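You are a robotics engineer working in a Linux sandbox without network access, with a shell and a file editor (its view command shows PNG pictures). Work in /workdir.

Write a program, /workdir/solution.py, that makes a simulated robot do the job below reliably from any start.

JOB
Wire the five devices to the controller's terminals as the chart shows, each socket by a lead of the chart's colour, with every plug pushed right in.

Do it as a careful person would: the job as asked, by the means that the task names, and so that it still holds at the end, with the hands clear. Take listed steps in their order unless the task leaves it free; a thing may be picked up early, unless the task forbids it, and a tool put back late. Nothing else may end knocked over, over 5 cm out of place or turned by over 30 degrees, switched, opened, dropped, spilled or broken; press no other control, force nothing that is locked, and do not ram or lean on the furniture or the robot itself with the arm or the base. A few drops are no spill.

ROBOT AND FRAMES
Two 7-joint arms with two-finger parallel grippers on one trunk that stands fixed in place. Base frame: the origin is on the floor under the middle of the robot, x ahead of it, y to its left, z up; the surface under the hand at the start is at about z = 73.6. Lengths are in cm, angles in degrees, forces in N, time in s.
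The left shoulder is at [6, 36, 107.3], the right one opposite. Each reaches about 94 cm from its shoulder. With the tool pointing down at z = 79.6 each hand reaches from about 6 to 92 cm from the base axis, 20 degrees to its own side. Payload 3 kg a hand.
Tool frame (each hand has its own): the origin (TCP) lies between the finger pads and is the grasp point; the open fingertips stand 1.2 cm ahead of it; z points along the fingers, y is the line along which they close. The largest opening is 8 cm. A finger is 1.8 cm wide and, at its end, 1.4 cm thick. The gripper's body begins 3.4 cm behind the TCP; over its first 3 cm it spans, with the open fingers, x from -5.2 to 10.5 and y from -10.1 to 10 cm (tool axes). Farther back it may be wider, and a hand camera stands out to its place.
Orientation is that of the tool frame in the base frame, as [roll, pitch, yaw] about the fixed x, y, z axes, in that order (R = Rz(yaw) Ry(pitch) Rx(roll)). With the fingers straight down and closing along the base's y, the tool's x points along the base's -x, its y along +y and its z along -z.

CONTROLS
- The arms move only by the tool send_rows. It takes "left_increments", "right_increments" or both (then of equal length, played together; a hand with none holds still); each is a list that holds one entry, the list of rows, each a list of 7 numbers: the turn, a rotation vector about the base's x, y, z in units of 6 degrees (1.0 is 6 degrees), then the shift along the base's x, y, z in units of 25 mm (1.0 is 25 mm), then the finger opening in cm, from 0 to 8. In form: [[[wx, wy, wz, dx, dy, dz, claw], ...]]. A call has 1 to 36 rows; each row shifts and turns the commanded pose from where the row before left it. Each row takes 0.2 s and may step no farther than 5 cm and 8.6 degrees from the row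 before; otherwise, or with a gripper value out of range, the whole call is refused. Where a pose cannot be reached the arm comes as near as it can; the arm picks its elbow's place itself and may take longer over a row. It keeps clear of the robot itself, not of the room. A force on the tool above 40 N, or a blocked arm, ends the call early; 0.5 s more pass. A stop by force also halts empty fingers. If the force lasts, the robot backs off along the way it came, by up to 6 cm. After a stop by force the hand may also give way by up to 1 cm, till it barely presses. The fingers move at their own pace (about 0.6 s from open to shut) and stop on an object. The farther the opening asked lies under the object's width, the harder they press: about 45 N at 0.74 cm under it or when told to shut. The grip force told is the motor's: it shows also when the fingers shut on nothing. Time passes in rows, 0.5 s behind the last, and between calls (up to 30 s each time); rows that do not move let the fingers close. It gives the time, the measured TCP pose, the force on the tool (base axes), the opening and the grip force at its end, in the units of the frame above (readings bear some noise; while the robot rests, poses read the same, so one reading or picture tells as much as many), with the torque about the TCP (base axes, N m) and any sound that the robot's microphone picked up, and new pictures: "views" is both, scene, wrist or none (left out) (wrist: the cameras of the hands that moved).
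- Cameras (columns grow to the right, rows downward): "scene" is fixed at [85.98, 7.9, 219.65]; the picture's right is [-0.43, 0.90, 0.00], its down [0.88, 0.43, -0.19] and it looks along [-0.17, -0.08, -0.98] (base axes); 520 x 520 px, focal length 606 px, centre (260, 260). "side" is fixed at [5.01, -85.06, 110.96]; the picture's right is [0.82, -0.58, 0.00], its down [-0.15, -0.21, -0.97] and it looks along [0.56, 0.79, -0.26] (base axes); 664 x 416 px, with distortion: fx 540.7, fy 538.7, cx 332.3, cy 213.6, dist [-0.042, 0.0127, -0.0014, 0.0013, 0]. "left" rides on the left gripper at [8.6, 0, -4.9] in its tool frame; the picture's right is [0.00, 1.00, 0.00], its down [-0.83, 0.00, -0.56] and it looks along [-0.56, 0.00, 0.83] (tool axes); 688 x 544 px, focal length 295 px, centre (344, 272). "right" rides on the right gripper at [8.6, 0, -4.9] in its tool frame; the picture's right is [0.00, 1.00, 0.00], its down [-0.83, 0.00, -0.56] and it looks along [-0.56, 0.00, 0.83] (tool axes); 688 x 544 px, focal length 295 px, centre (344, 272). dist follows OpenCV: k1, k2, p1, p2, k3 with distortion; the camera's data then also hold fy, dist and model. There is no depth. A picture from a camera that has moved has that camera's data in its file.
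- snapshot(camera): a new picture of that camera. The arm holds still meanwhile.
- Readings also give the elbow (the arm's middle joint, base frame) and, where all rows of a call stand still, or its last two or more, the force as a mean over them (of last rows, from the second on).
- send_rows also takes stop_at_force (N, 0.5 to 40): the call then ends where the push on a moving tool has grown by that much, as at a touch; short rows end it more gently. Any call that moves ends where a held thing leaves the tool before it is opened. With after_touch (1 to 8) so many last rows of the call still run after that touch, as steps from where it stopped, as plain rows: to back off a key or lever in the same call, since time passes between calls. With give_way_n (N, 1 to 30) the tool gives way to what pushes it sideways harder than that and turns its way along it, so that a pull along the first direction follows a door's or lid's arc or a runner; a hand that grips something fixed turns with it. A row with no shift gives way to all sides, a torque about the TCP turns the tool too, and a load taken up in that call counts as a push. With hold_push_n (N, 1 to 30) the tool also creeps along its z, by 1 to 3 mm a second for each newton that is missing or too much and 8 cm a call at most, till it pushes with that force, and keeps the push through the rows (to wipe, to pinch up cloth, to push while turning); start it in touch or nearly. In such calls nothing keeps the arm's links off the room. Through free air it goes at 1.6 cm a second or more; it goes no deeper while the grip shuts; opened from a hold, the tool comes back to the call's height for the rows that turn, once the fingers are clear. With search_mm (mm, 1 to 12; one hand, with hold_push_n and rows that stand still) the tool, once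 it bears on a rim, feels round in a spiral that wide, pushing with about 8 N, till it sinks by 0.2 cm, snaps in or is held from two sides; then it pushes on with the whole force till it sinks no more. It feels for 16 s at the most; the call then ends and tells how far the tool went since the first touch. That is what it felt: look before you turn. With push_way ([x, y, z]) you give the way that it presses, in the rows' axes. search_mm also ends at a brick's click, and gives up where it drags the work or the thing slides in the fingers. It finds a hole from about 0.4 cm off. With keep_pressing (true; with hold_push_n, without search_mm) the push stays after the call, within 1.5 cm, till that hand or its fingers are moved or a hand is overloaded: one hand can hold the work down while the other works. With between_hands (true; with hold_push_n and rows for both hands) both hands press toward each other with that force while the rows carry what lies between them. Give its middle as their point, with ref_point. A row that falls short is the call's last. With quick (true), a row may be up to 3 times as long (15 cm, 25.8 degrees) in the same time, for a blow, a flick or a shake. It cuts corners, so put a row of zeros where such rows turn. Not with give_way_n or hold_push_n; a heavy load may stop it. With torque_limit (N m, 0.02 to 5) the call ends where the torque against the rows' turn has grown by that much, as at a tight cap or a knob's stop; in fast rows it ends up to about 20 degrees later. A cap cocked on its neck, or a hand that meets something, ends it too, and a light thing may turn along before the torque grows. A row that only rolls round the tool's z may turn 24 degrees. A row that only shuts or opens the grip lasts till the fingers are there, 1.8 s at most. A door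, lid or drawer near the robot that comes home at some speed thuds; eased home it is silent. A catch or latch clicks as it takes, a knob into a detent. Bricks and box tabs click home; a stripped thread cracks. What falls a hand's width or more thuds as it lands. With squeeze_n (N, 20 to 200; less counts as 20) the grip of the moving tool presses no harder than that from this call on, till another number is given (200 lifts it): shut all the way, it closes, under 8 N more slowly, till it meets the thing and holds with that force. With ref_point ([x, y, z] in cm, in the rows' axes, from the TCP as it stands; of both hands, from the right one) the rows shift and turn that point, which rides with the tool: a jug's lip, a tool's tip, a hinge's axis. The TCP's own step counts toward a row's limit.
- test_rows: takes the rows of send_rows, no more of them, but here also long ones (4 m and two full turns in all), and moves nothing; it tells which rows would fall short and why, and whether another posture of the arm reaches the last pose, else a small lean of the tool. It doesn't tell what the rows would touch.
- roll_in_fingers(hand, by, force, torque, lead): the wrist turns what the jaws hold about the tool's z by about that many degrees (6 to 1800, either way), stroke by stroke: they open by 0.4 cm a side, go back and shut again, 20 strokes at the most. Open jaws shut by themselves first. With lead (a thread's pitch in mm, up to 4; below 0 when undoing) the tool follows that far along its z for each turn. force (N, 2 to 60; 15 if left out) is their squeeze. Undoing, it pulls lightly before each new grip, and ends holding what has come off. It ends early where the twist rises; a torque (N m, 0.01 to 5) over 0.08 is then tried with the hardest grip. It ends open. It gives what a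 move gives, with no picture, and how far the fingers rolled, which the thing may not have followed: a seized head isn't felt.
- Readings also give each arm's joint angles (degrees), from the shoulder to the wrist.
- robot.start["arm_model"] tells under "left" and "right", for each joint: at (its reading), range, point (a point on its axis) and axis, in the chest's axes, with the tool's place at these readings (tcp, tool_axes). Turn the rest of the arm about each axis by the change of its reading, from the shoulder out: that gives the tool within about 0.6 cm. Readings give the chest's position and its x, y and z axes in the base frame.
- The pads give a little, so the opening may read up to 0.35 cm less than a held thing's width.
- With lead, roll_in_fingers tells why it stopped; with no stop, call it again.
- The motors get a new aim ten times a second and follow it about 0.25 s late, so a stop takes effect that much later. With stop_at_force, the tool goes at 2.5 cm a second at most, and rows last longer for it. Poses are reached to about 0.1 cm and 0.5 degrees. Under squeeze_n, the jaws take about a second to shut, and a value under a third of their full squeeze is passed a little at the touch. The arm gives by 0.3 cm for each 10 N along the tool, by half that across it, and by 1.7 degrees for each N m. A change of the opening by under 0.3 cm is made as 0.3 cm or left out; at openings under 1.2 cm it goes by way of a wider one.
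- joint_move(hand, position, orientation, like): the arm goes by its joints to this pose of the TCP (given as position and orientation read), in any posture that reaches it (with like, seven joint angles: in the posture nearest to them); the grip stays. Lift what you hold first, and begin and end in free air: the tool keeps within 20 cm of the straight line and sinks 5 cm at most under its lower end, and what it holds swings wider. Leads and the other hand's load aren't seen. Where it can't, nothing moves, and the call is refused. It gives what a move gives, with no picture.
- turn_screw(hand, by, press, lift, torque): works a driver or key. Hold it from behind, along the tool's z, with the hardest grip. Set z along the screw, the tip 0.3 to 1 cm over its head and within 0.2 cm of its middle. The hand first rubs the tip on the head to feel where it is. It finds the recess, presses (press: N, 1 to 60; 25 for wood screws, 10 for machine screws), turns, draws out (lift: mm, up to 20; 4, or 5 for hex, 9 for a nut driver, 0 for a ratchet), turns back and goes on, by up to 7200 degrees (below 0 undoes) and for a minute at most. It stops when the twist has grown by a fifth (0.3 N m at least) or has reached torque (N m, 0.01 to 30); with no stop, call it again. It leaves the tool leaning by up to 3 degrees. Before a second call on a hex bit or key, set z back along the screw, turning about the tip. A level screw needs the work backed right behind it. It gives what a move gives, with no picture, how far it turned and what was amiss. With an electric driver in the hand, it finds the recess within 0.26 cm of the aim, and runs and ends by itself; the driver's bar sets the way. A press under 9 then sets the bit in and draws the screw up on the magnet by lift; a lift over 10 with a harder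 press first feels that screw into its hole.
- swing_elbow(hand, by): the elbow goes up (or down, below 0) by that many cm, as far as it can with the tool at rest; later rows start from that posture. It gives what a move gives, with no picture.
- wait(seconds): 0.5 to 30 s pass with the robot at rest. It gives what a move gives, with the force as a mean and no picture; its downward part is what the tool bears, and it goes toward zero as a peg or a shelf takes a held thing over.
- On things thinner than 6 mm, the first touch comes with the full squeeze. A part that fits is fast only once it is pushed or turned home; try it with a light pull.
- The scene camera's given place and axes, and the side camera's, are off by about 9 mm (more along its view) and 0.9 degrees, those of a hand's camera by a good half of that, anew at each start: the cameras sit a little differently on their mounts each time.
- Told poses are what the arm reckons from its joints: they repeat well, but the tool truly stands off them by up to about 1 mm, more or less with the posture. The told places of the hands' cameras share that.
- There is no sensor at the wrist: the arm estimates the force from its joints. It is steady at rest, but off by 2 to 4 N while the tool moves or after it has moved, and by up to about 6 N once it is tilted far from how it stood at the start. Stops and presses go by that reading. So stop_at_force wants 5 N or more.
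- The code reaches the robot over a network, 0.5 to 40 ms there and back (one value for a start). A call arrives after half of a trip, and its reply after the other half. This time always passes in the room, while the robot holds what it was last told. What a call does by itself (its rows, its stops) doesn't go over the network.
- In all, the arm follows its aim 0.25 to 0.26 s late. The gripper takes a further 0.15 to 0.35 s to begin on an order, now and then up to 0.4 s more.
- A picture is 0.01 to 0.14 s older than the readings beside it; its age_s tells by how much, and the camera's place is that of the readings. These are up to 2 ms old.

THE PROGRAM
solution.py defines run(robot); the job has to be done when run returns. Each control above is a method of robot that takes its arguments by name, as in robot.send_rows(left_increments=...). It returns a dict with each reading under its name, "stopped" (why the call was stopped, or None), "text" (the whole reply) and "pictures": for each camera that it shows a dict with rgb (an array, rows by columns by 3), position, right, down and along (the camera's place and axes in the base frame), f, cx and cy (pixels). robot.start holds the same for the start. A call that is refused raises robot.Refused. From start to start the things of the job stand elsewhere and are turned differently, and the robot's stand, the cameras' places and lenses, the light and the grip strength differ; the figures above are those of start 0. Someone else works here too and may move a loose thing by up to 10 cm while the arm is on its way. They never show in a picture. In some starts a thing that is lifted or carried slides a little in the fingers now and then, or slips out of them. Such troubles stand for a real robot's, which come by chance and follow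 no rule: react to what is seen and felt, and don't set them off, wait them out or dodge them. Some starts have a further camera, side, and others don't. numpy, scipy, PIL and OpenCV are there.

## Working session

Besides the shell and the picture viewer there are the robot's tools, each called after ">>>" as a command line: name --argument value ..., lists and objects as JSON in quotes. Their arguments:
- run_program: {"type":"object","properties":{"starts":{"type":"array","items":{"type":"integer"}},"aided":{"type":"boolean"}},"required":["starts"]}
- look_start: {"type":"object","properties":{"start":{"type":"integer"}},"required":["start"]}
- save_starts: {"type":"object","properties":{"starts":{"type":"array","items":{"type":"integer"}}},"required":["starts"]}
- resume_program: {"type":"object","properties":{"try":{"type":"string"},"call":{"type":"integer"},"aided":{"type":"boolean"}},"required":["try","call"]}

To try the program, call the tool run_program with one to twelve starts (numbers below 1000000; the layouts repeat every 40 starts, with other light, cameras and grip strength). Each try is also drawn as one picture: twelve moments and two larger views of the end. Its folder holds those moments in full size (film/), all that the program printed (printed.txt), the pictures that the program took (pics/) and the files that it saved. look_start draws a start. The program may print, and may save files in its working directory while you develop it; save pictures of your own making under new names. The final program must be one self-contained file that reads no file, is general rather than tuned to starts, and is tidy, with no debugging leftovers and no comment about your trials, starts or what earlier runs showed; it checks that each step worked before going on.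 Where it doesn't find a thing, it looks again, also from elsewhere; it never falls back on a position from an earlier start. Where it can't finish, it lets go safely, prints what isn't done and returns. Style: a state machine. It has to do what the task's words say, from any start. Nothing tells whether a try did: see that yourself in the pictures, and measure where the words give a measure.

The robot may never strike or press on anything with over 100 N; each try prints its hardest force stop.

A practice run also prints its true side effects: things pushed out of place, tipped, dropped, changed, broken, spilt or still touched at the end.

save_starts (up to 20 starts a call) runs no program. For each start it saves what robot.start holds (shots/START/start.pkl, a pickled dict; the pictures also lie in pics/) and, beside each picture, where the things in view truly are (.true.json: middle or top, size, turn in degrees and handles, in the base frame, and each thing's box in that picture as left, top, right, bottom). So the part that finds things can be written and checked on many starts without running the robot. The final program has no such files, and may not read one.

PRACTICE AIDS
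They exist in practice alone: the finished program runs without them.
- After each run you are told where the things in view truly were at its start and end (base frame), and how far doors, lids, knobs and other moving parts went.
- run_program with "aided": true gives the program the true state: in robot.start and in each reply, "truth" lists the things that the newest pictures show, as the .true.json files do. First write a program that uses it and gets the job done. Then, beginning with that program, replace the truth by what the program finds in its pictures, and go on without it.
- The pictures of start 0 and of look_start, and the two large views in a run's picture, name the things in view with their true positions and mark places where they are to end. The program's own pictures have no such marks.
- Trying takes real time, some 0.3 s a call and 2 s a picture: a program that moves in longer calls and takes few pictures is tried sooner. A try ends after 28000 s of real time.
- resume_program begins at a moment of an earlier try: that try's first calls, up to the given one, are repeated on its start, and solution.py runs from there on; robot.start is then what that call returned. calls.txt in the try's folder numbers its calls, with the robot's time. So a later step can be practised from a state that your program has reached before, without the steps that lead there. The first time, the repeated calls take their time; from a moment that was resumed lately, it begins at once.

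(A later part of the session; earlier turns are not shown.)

View /workdir/tmp/end1.png

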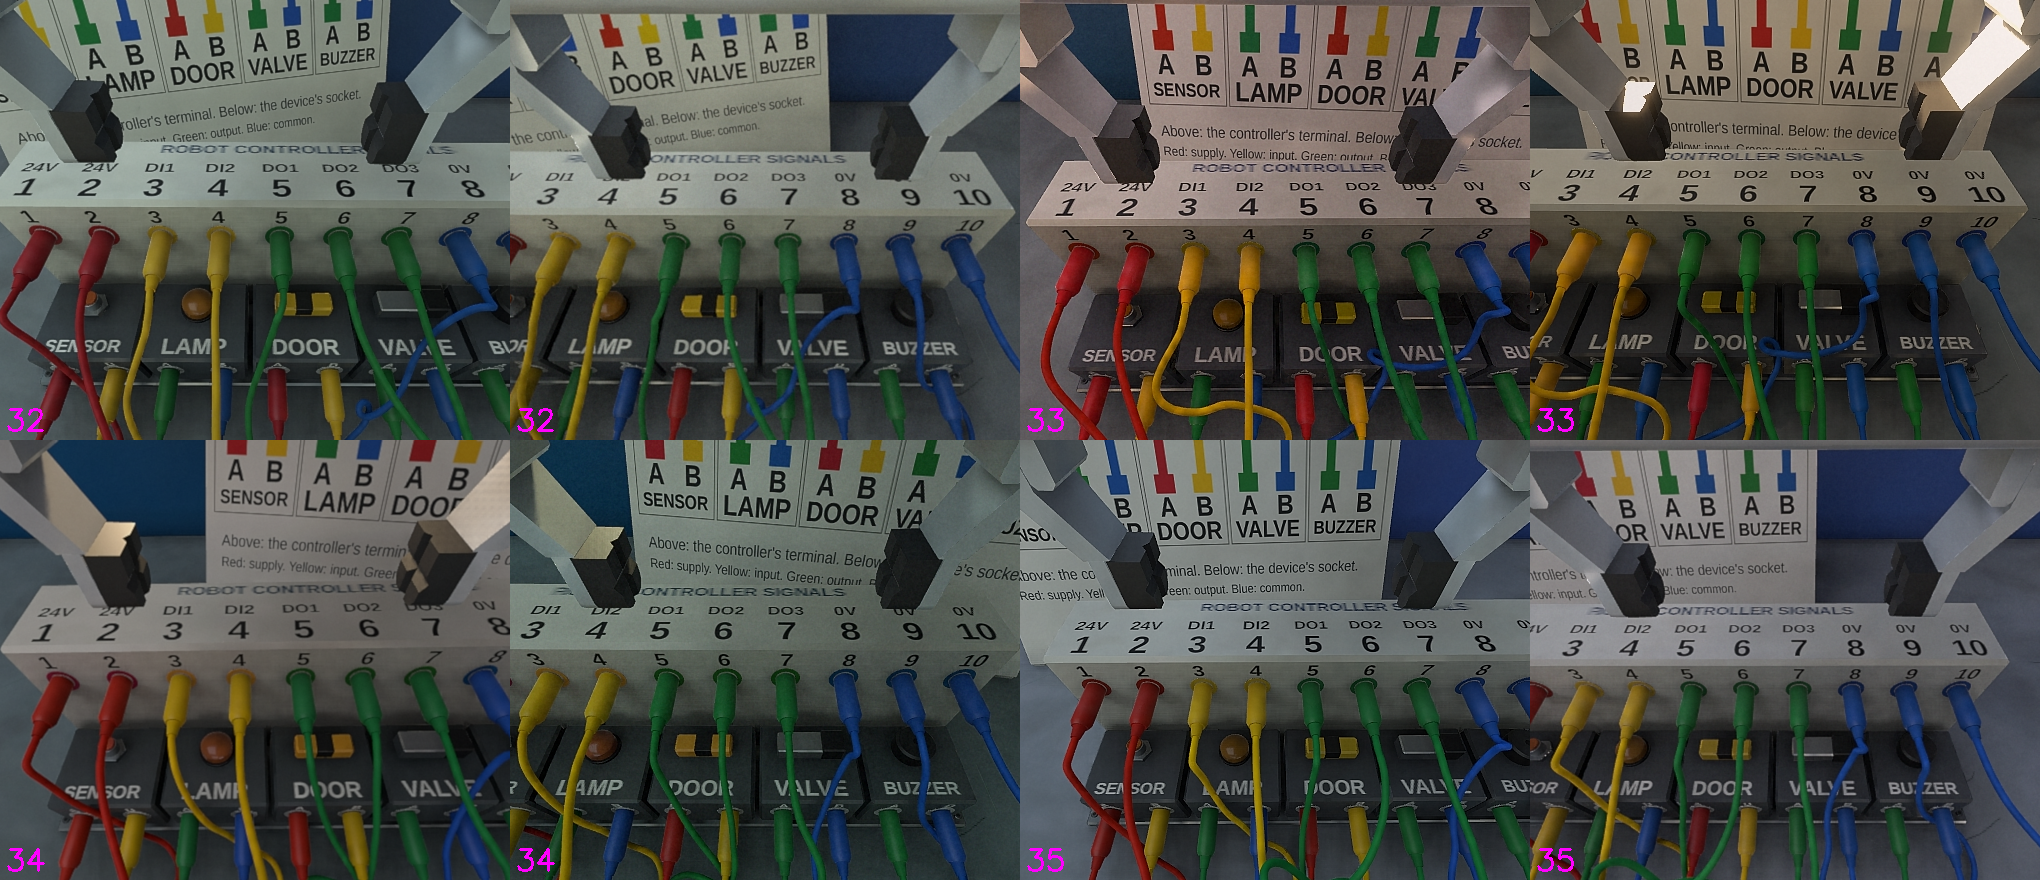

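View /workdir/tmp/end2.png

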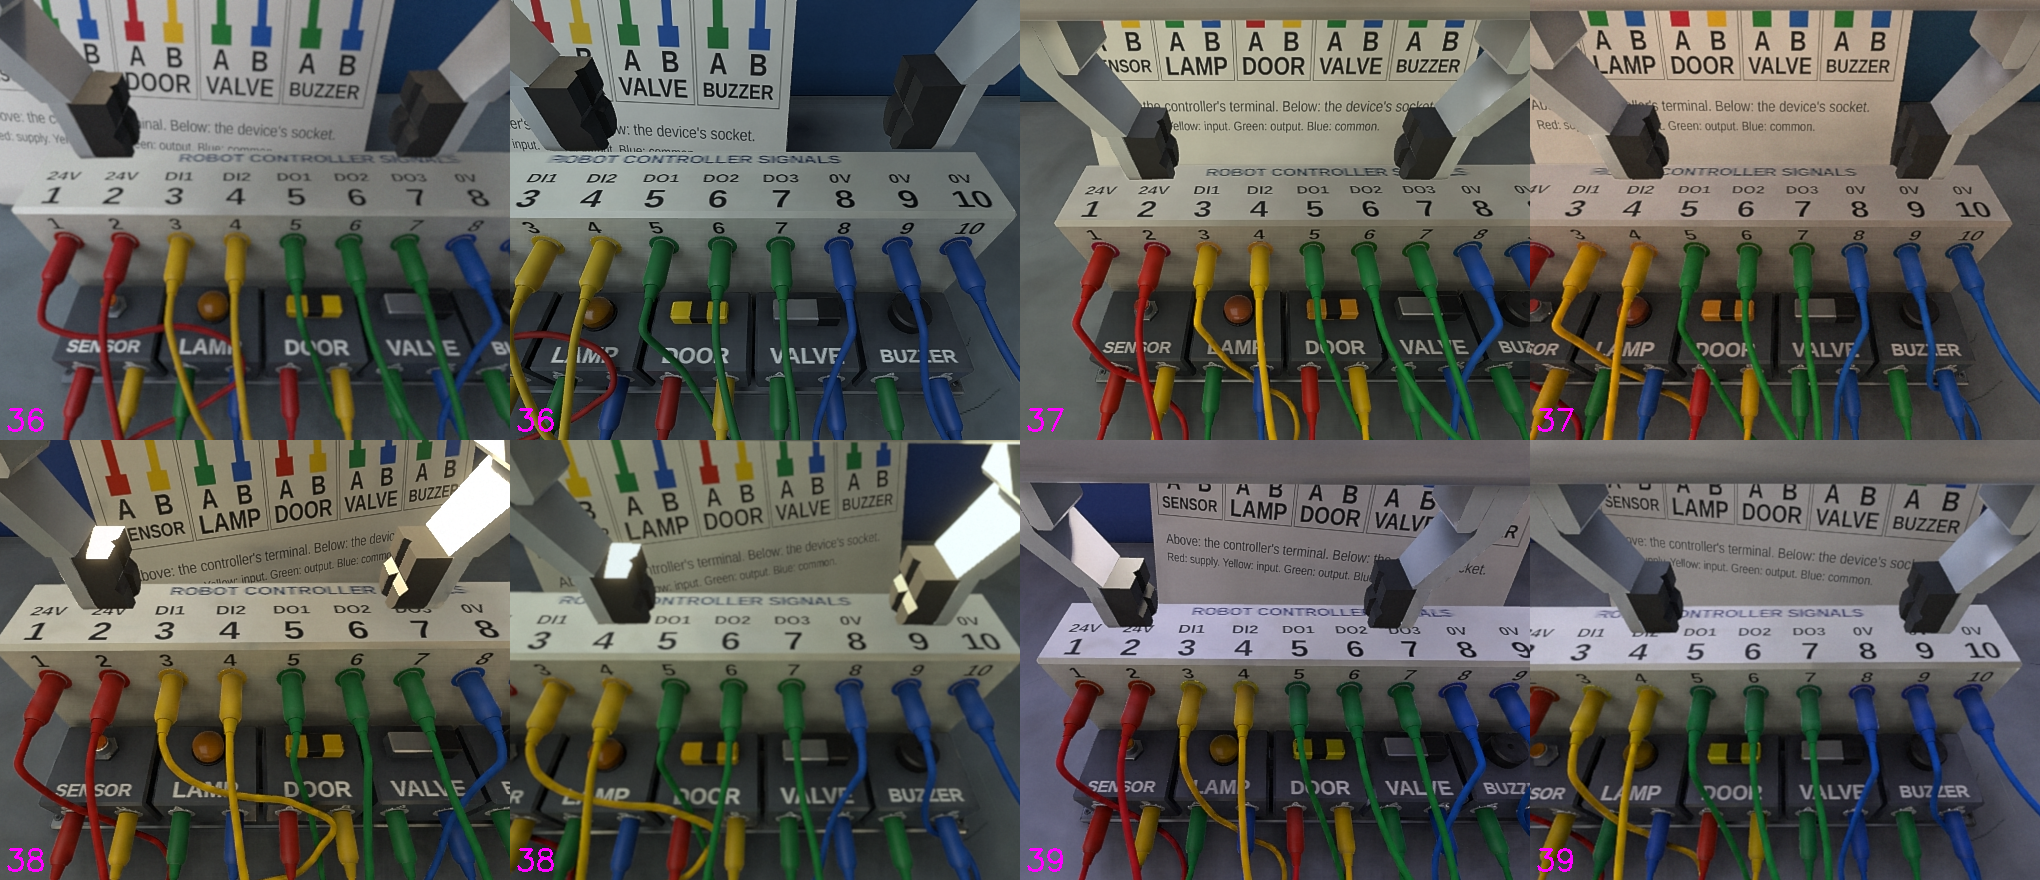

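View /workdir/tmp/loops.png

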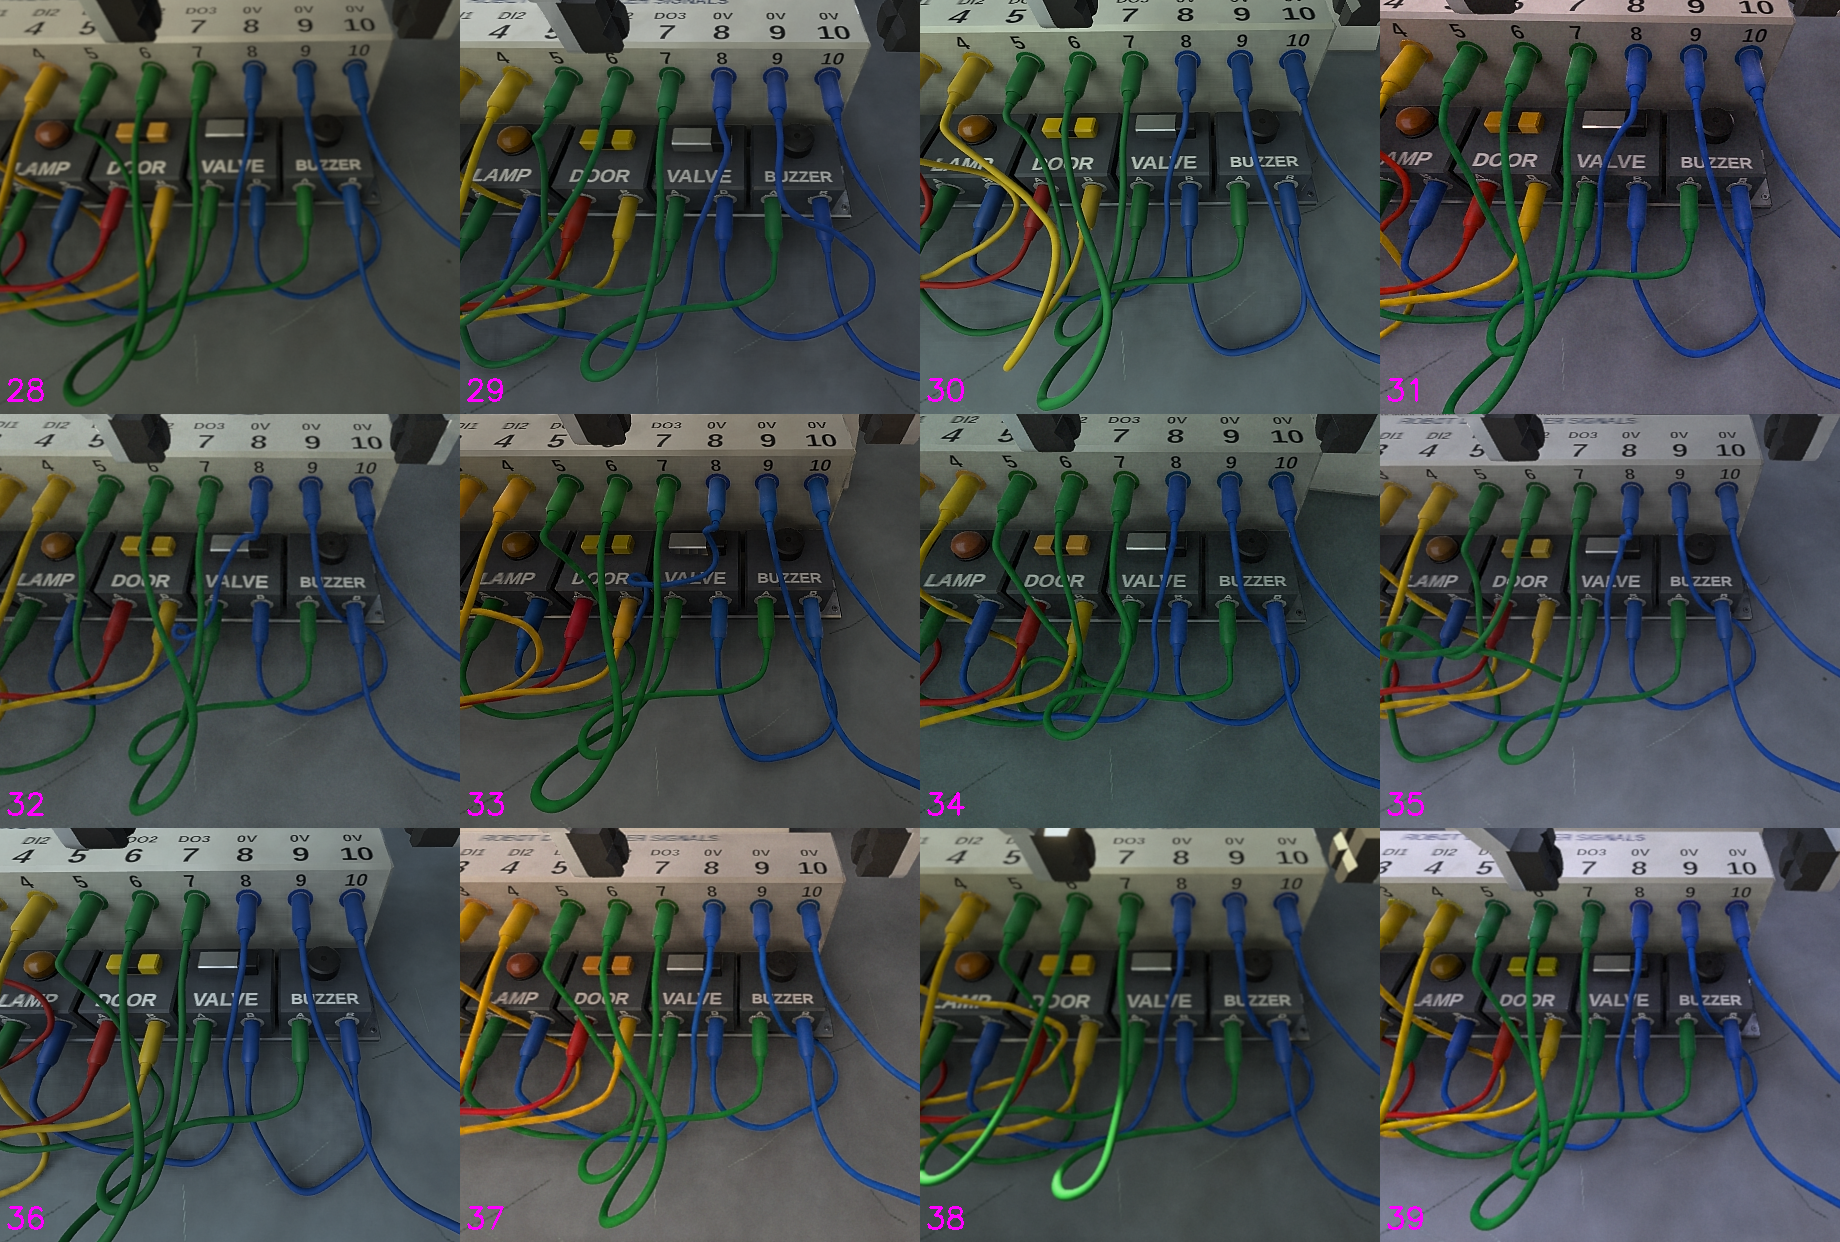

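View /workdir/tmp/charts.png

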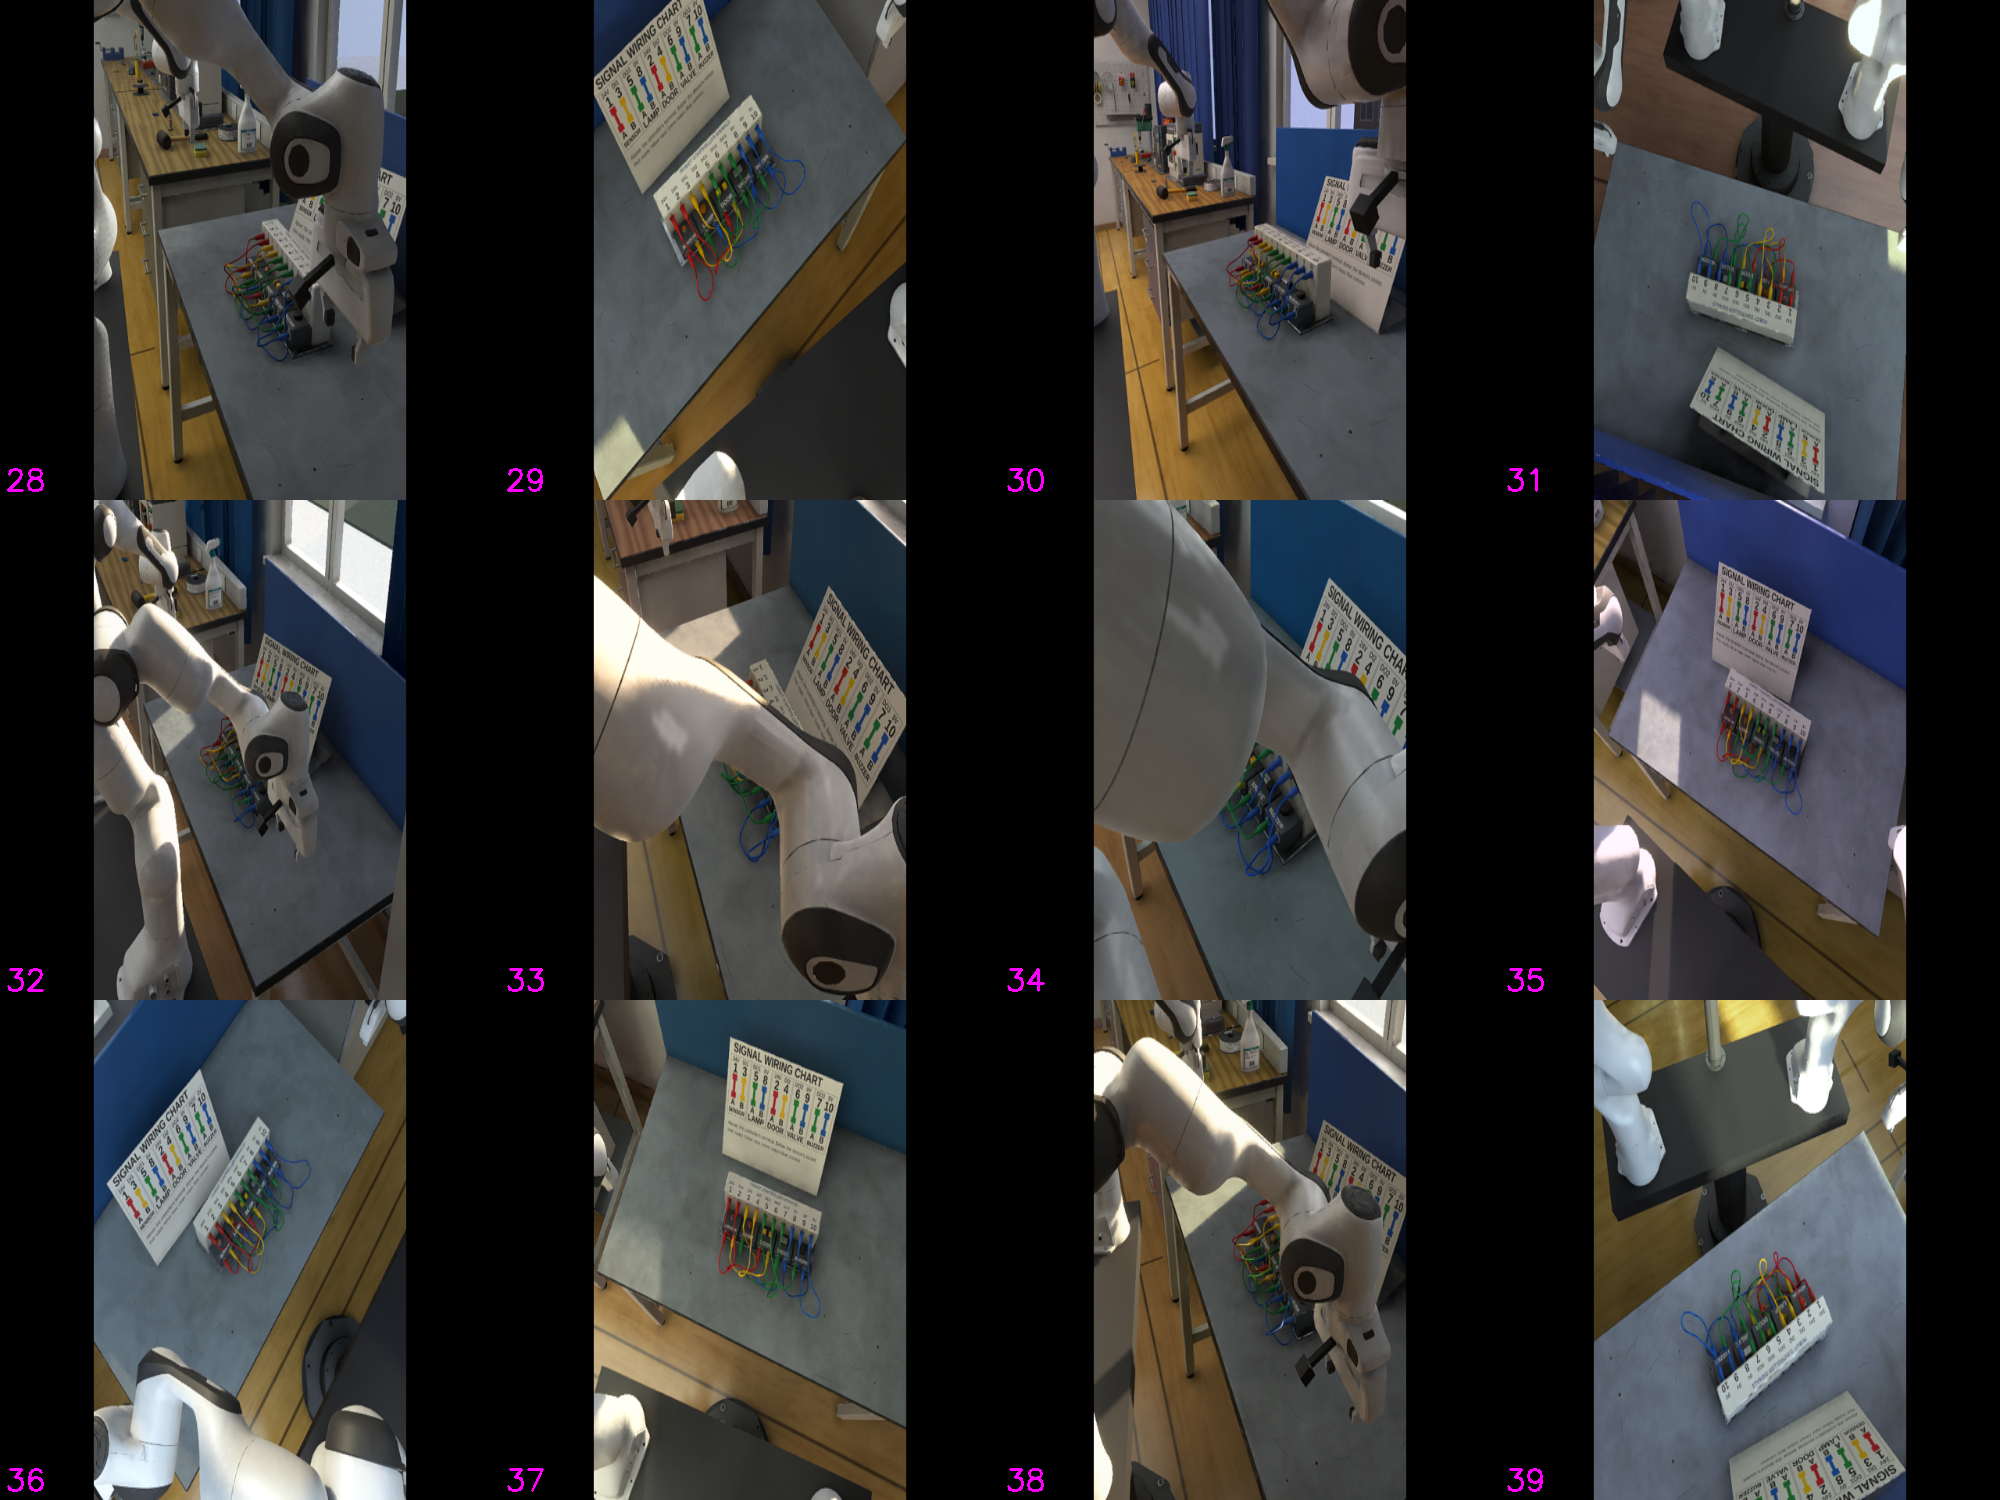

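```bash
cd /workdir && ls -d runs/037_* && for f in runs/037_*/solution.py; do cmp solution.py "$f" && echo "same as $f"; done; python3 -m py_compile solution.py && echo compiles; wc -l solution.py; grep -nE "open\(|truth|imwrite|imread|pickle|np\.(load|save)|\.save\(" solution.py || echo "no file access / no truth"
```

```text
runs/037_start28
runs/037_start29
runs/037_start30
runs/037_start31
runs/037_start32
runs/037_start33
runs/037_start34
runs/037_start35
runs/037_start36
runs/037_start37
runs/037_start38
runs/037_start39
same as runs/037_start28/solution.py
same as runs/037_start29/solution.py
same as runs/037_start30/solution.py
same as runs/037_start31/solution.py
same as runs/037_start32/solution.py
same as runs/037_start33/solution.py
same as runs/037_start34/solution.py
same as runs/037_start35/solution.py
same as runs/037_start36/solution.py
same as runs/037_start37/solution.py
same as runs/037_start38/solution.py
same as runs/037_start39/solution.py
compiles
2109 solution.py
no file access / no truth
```

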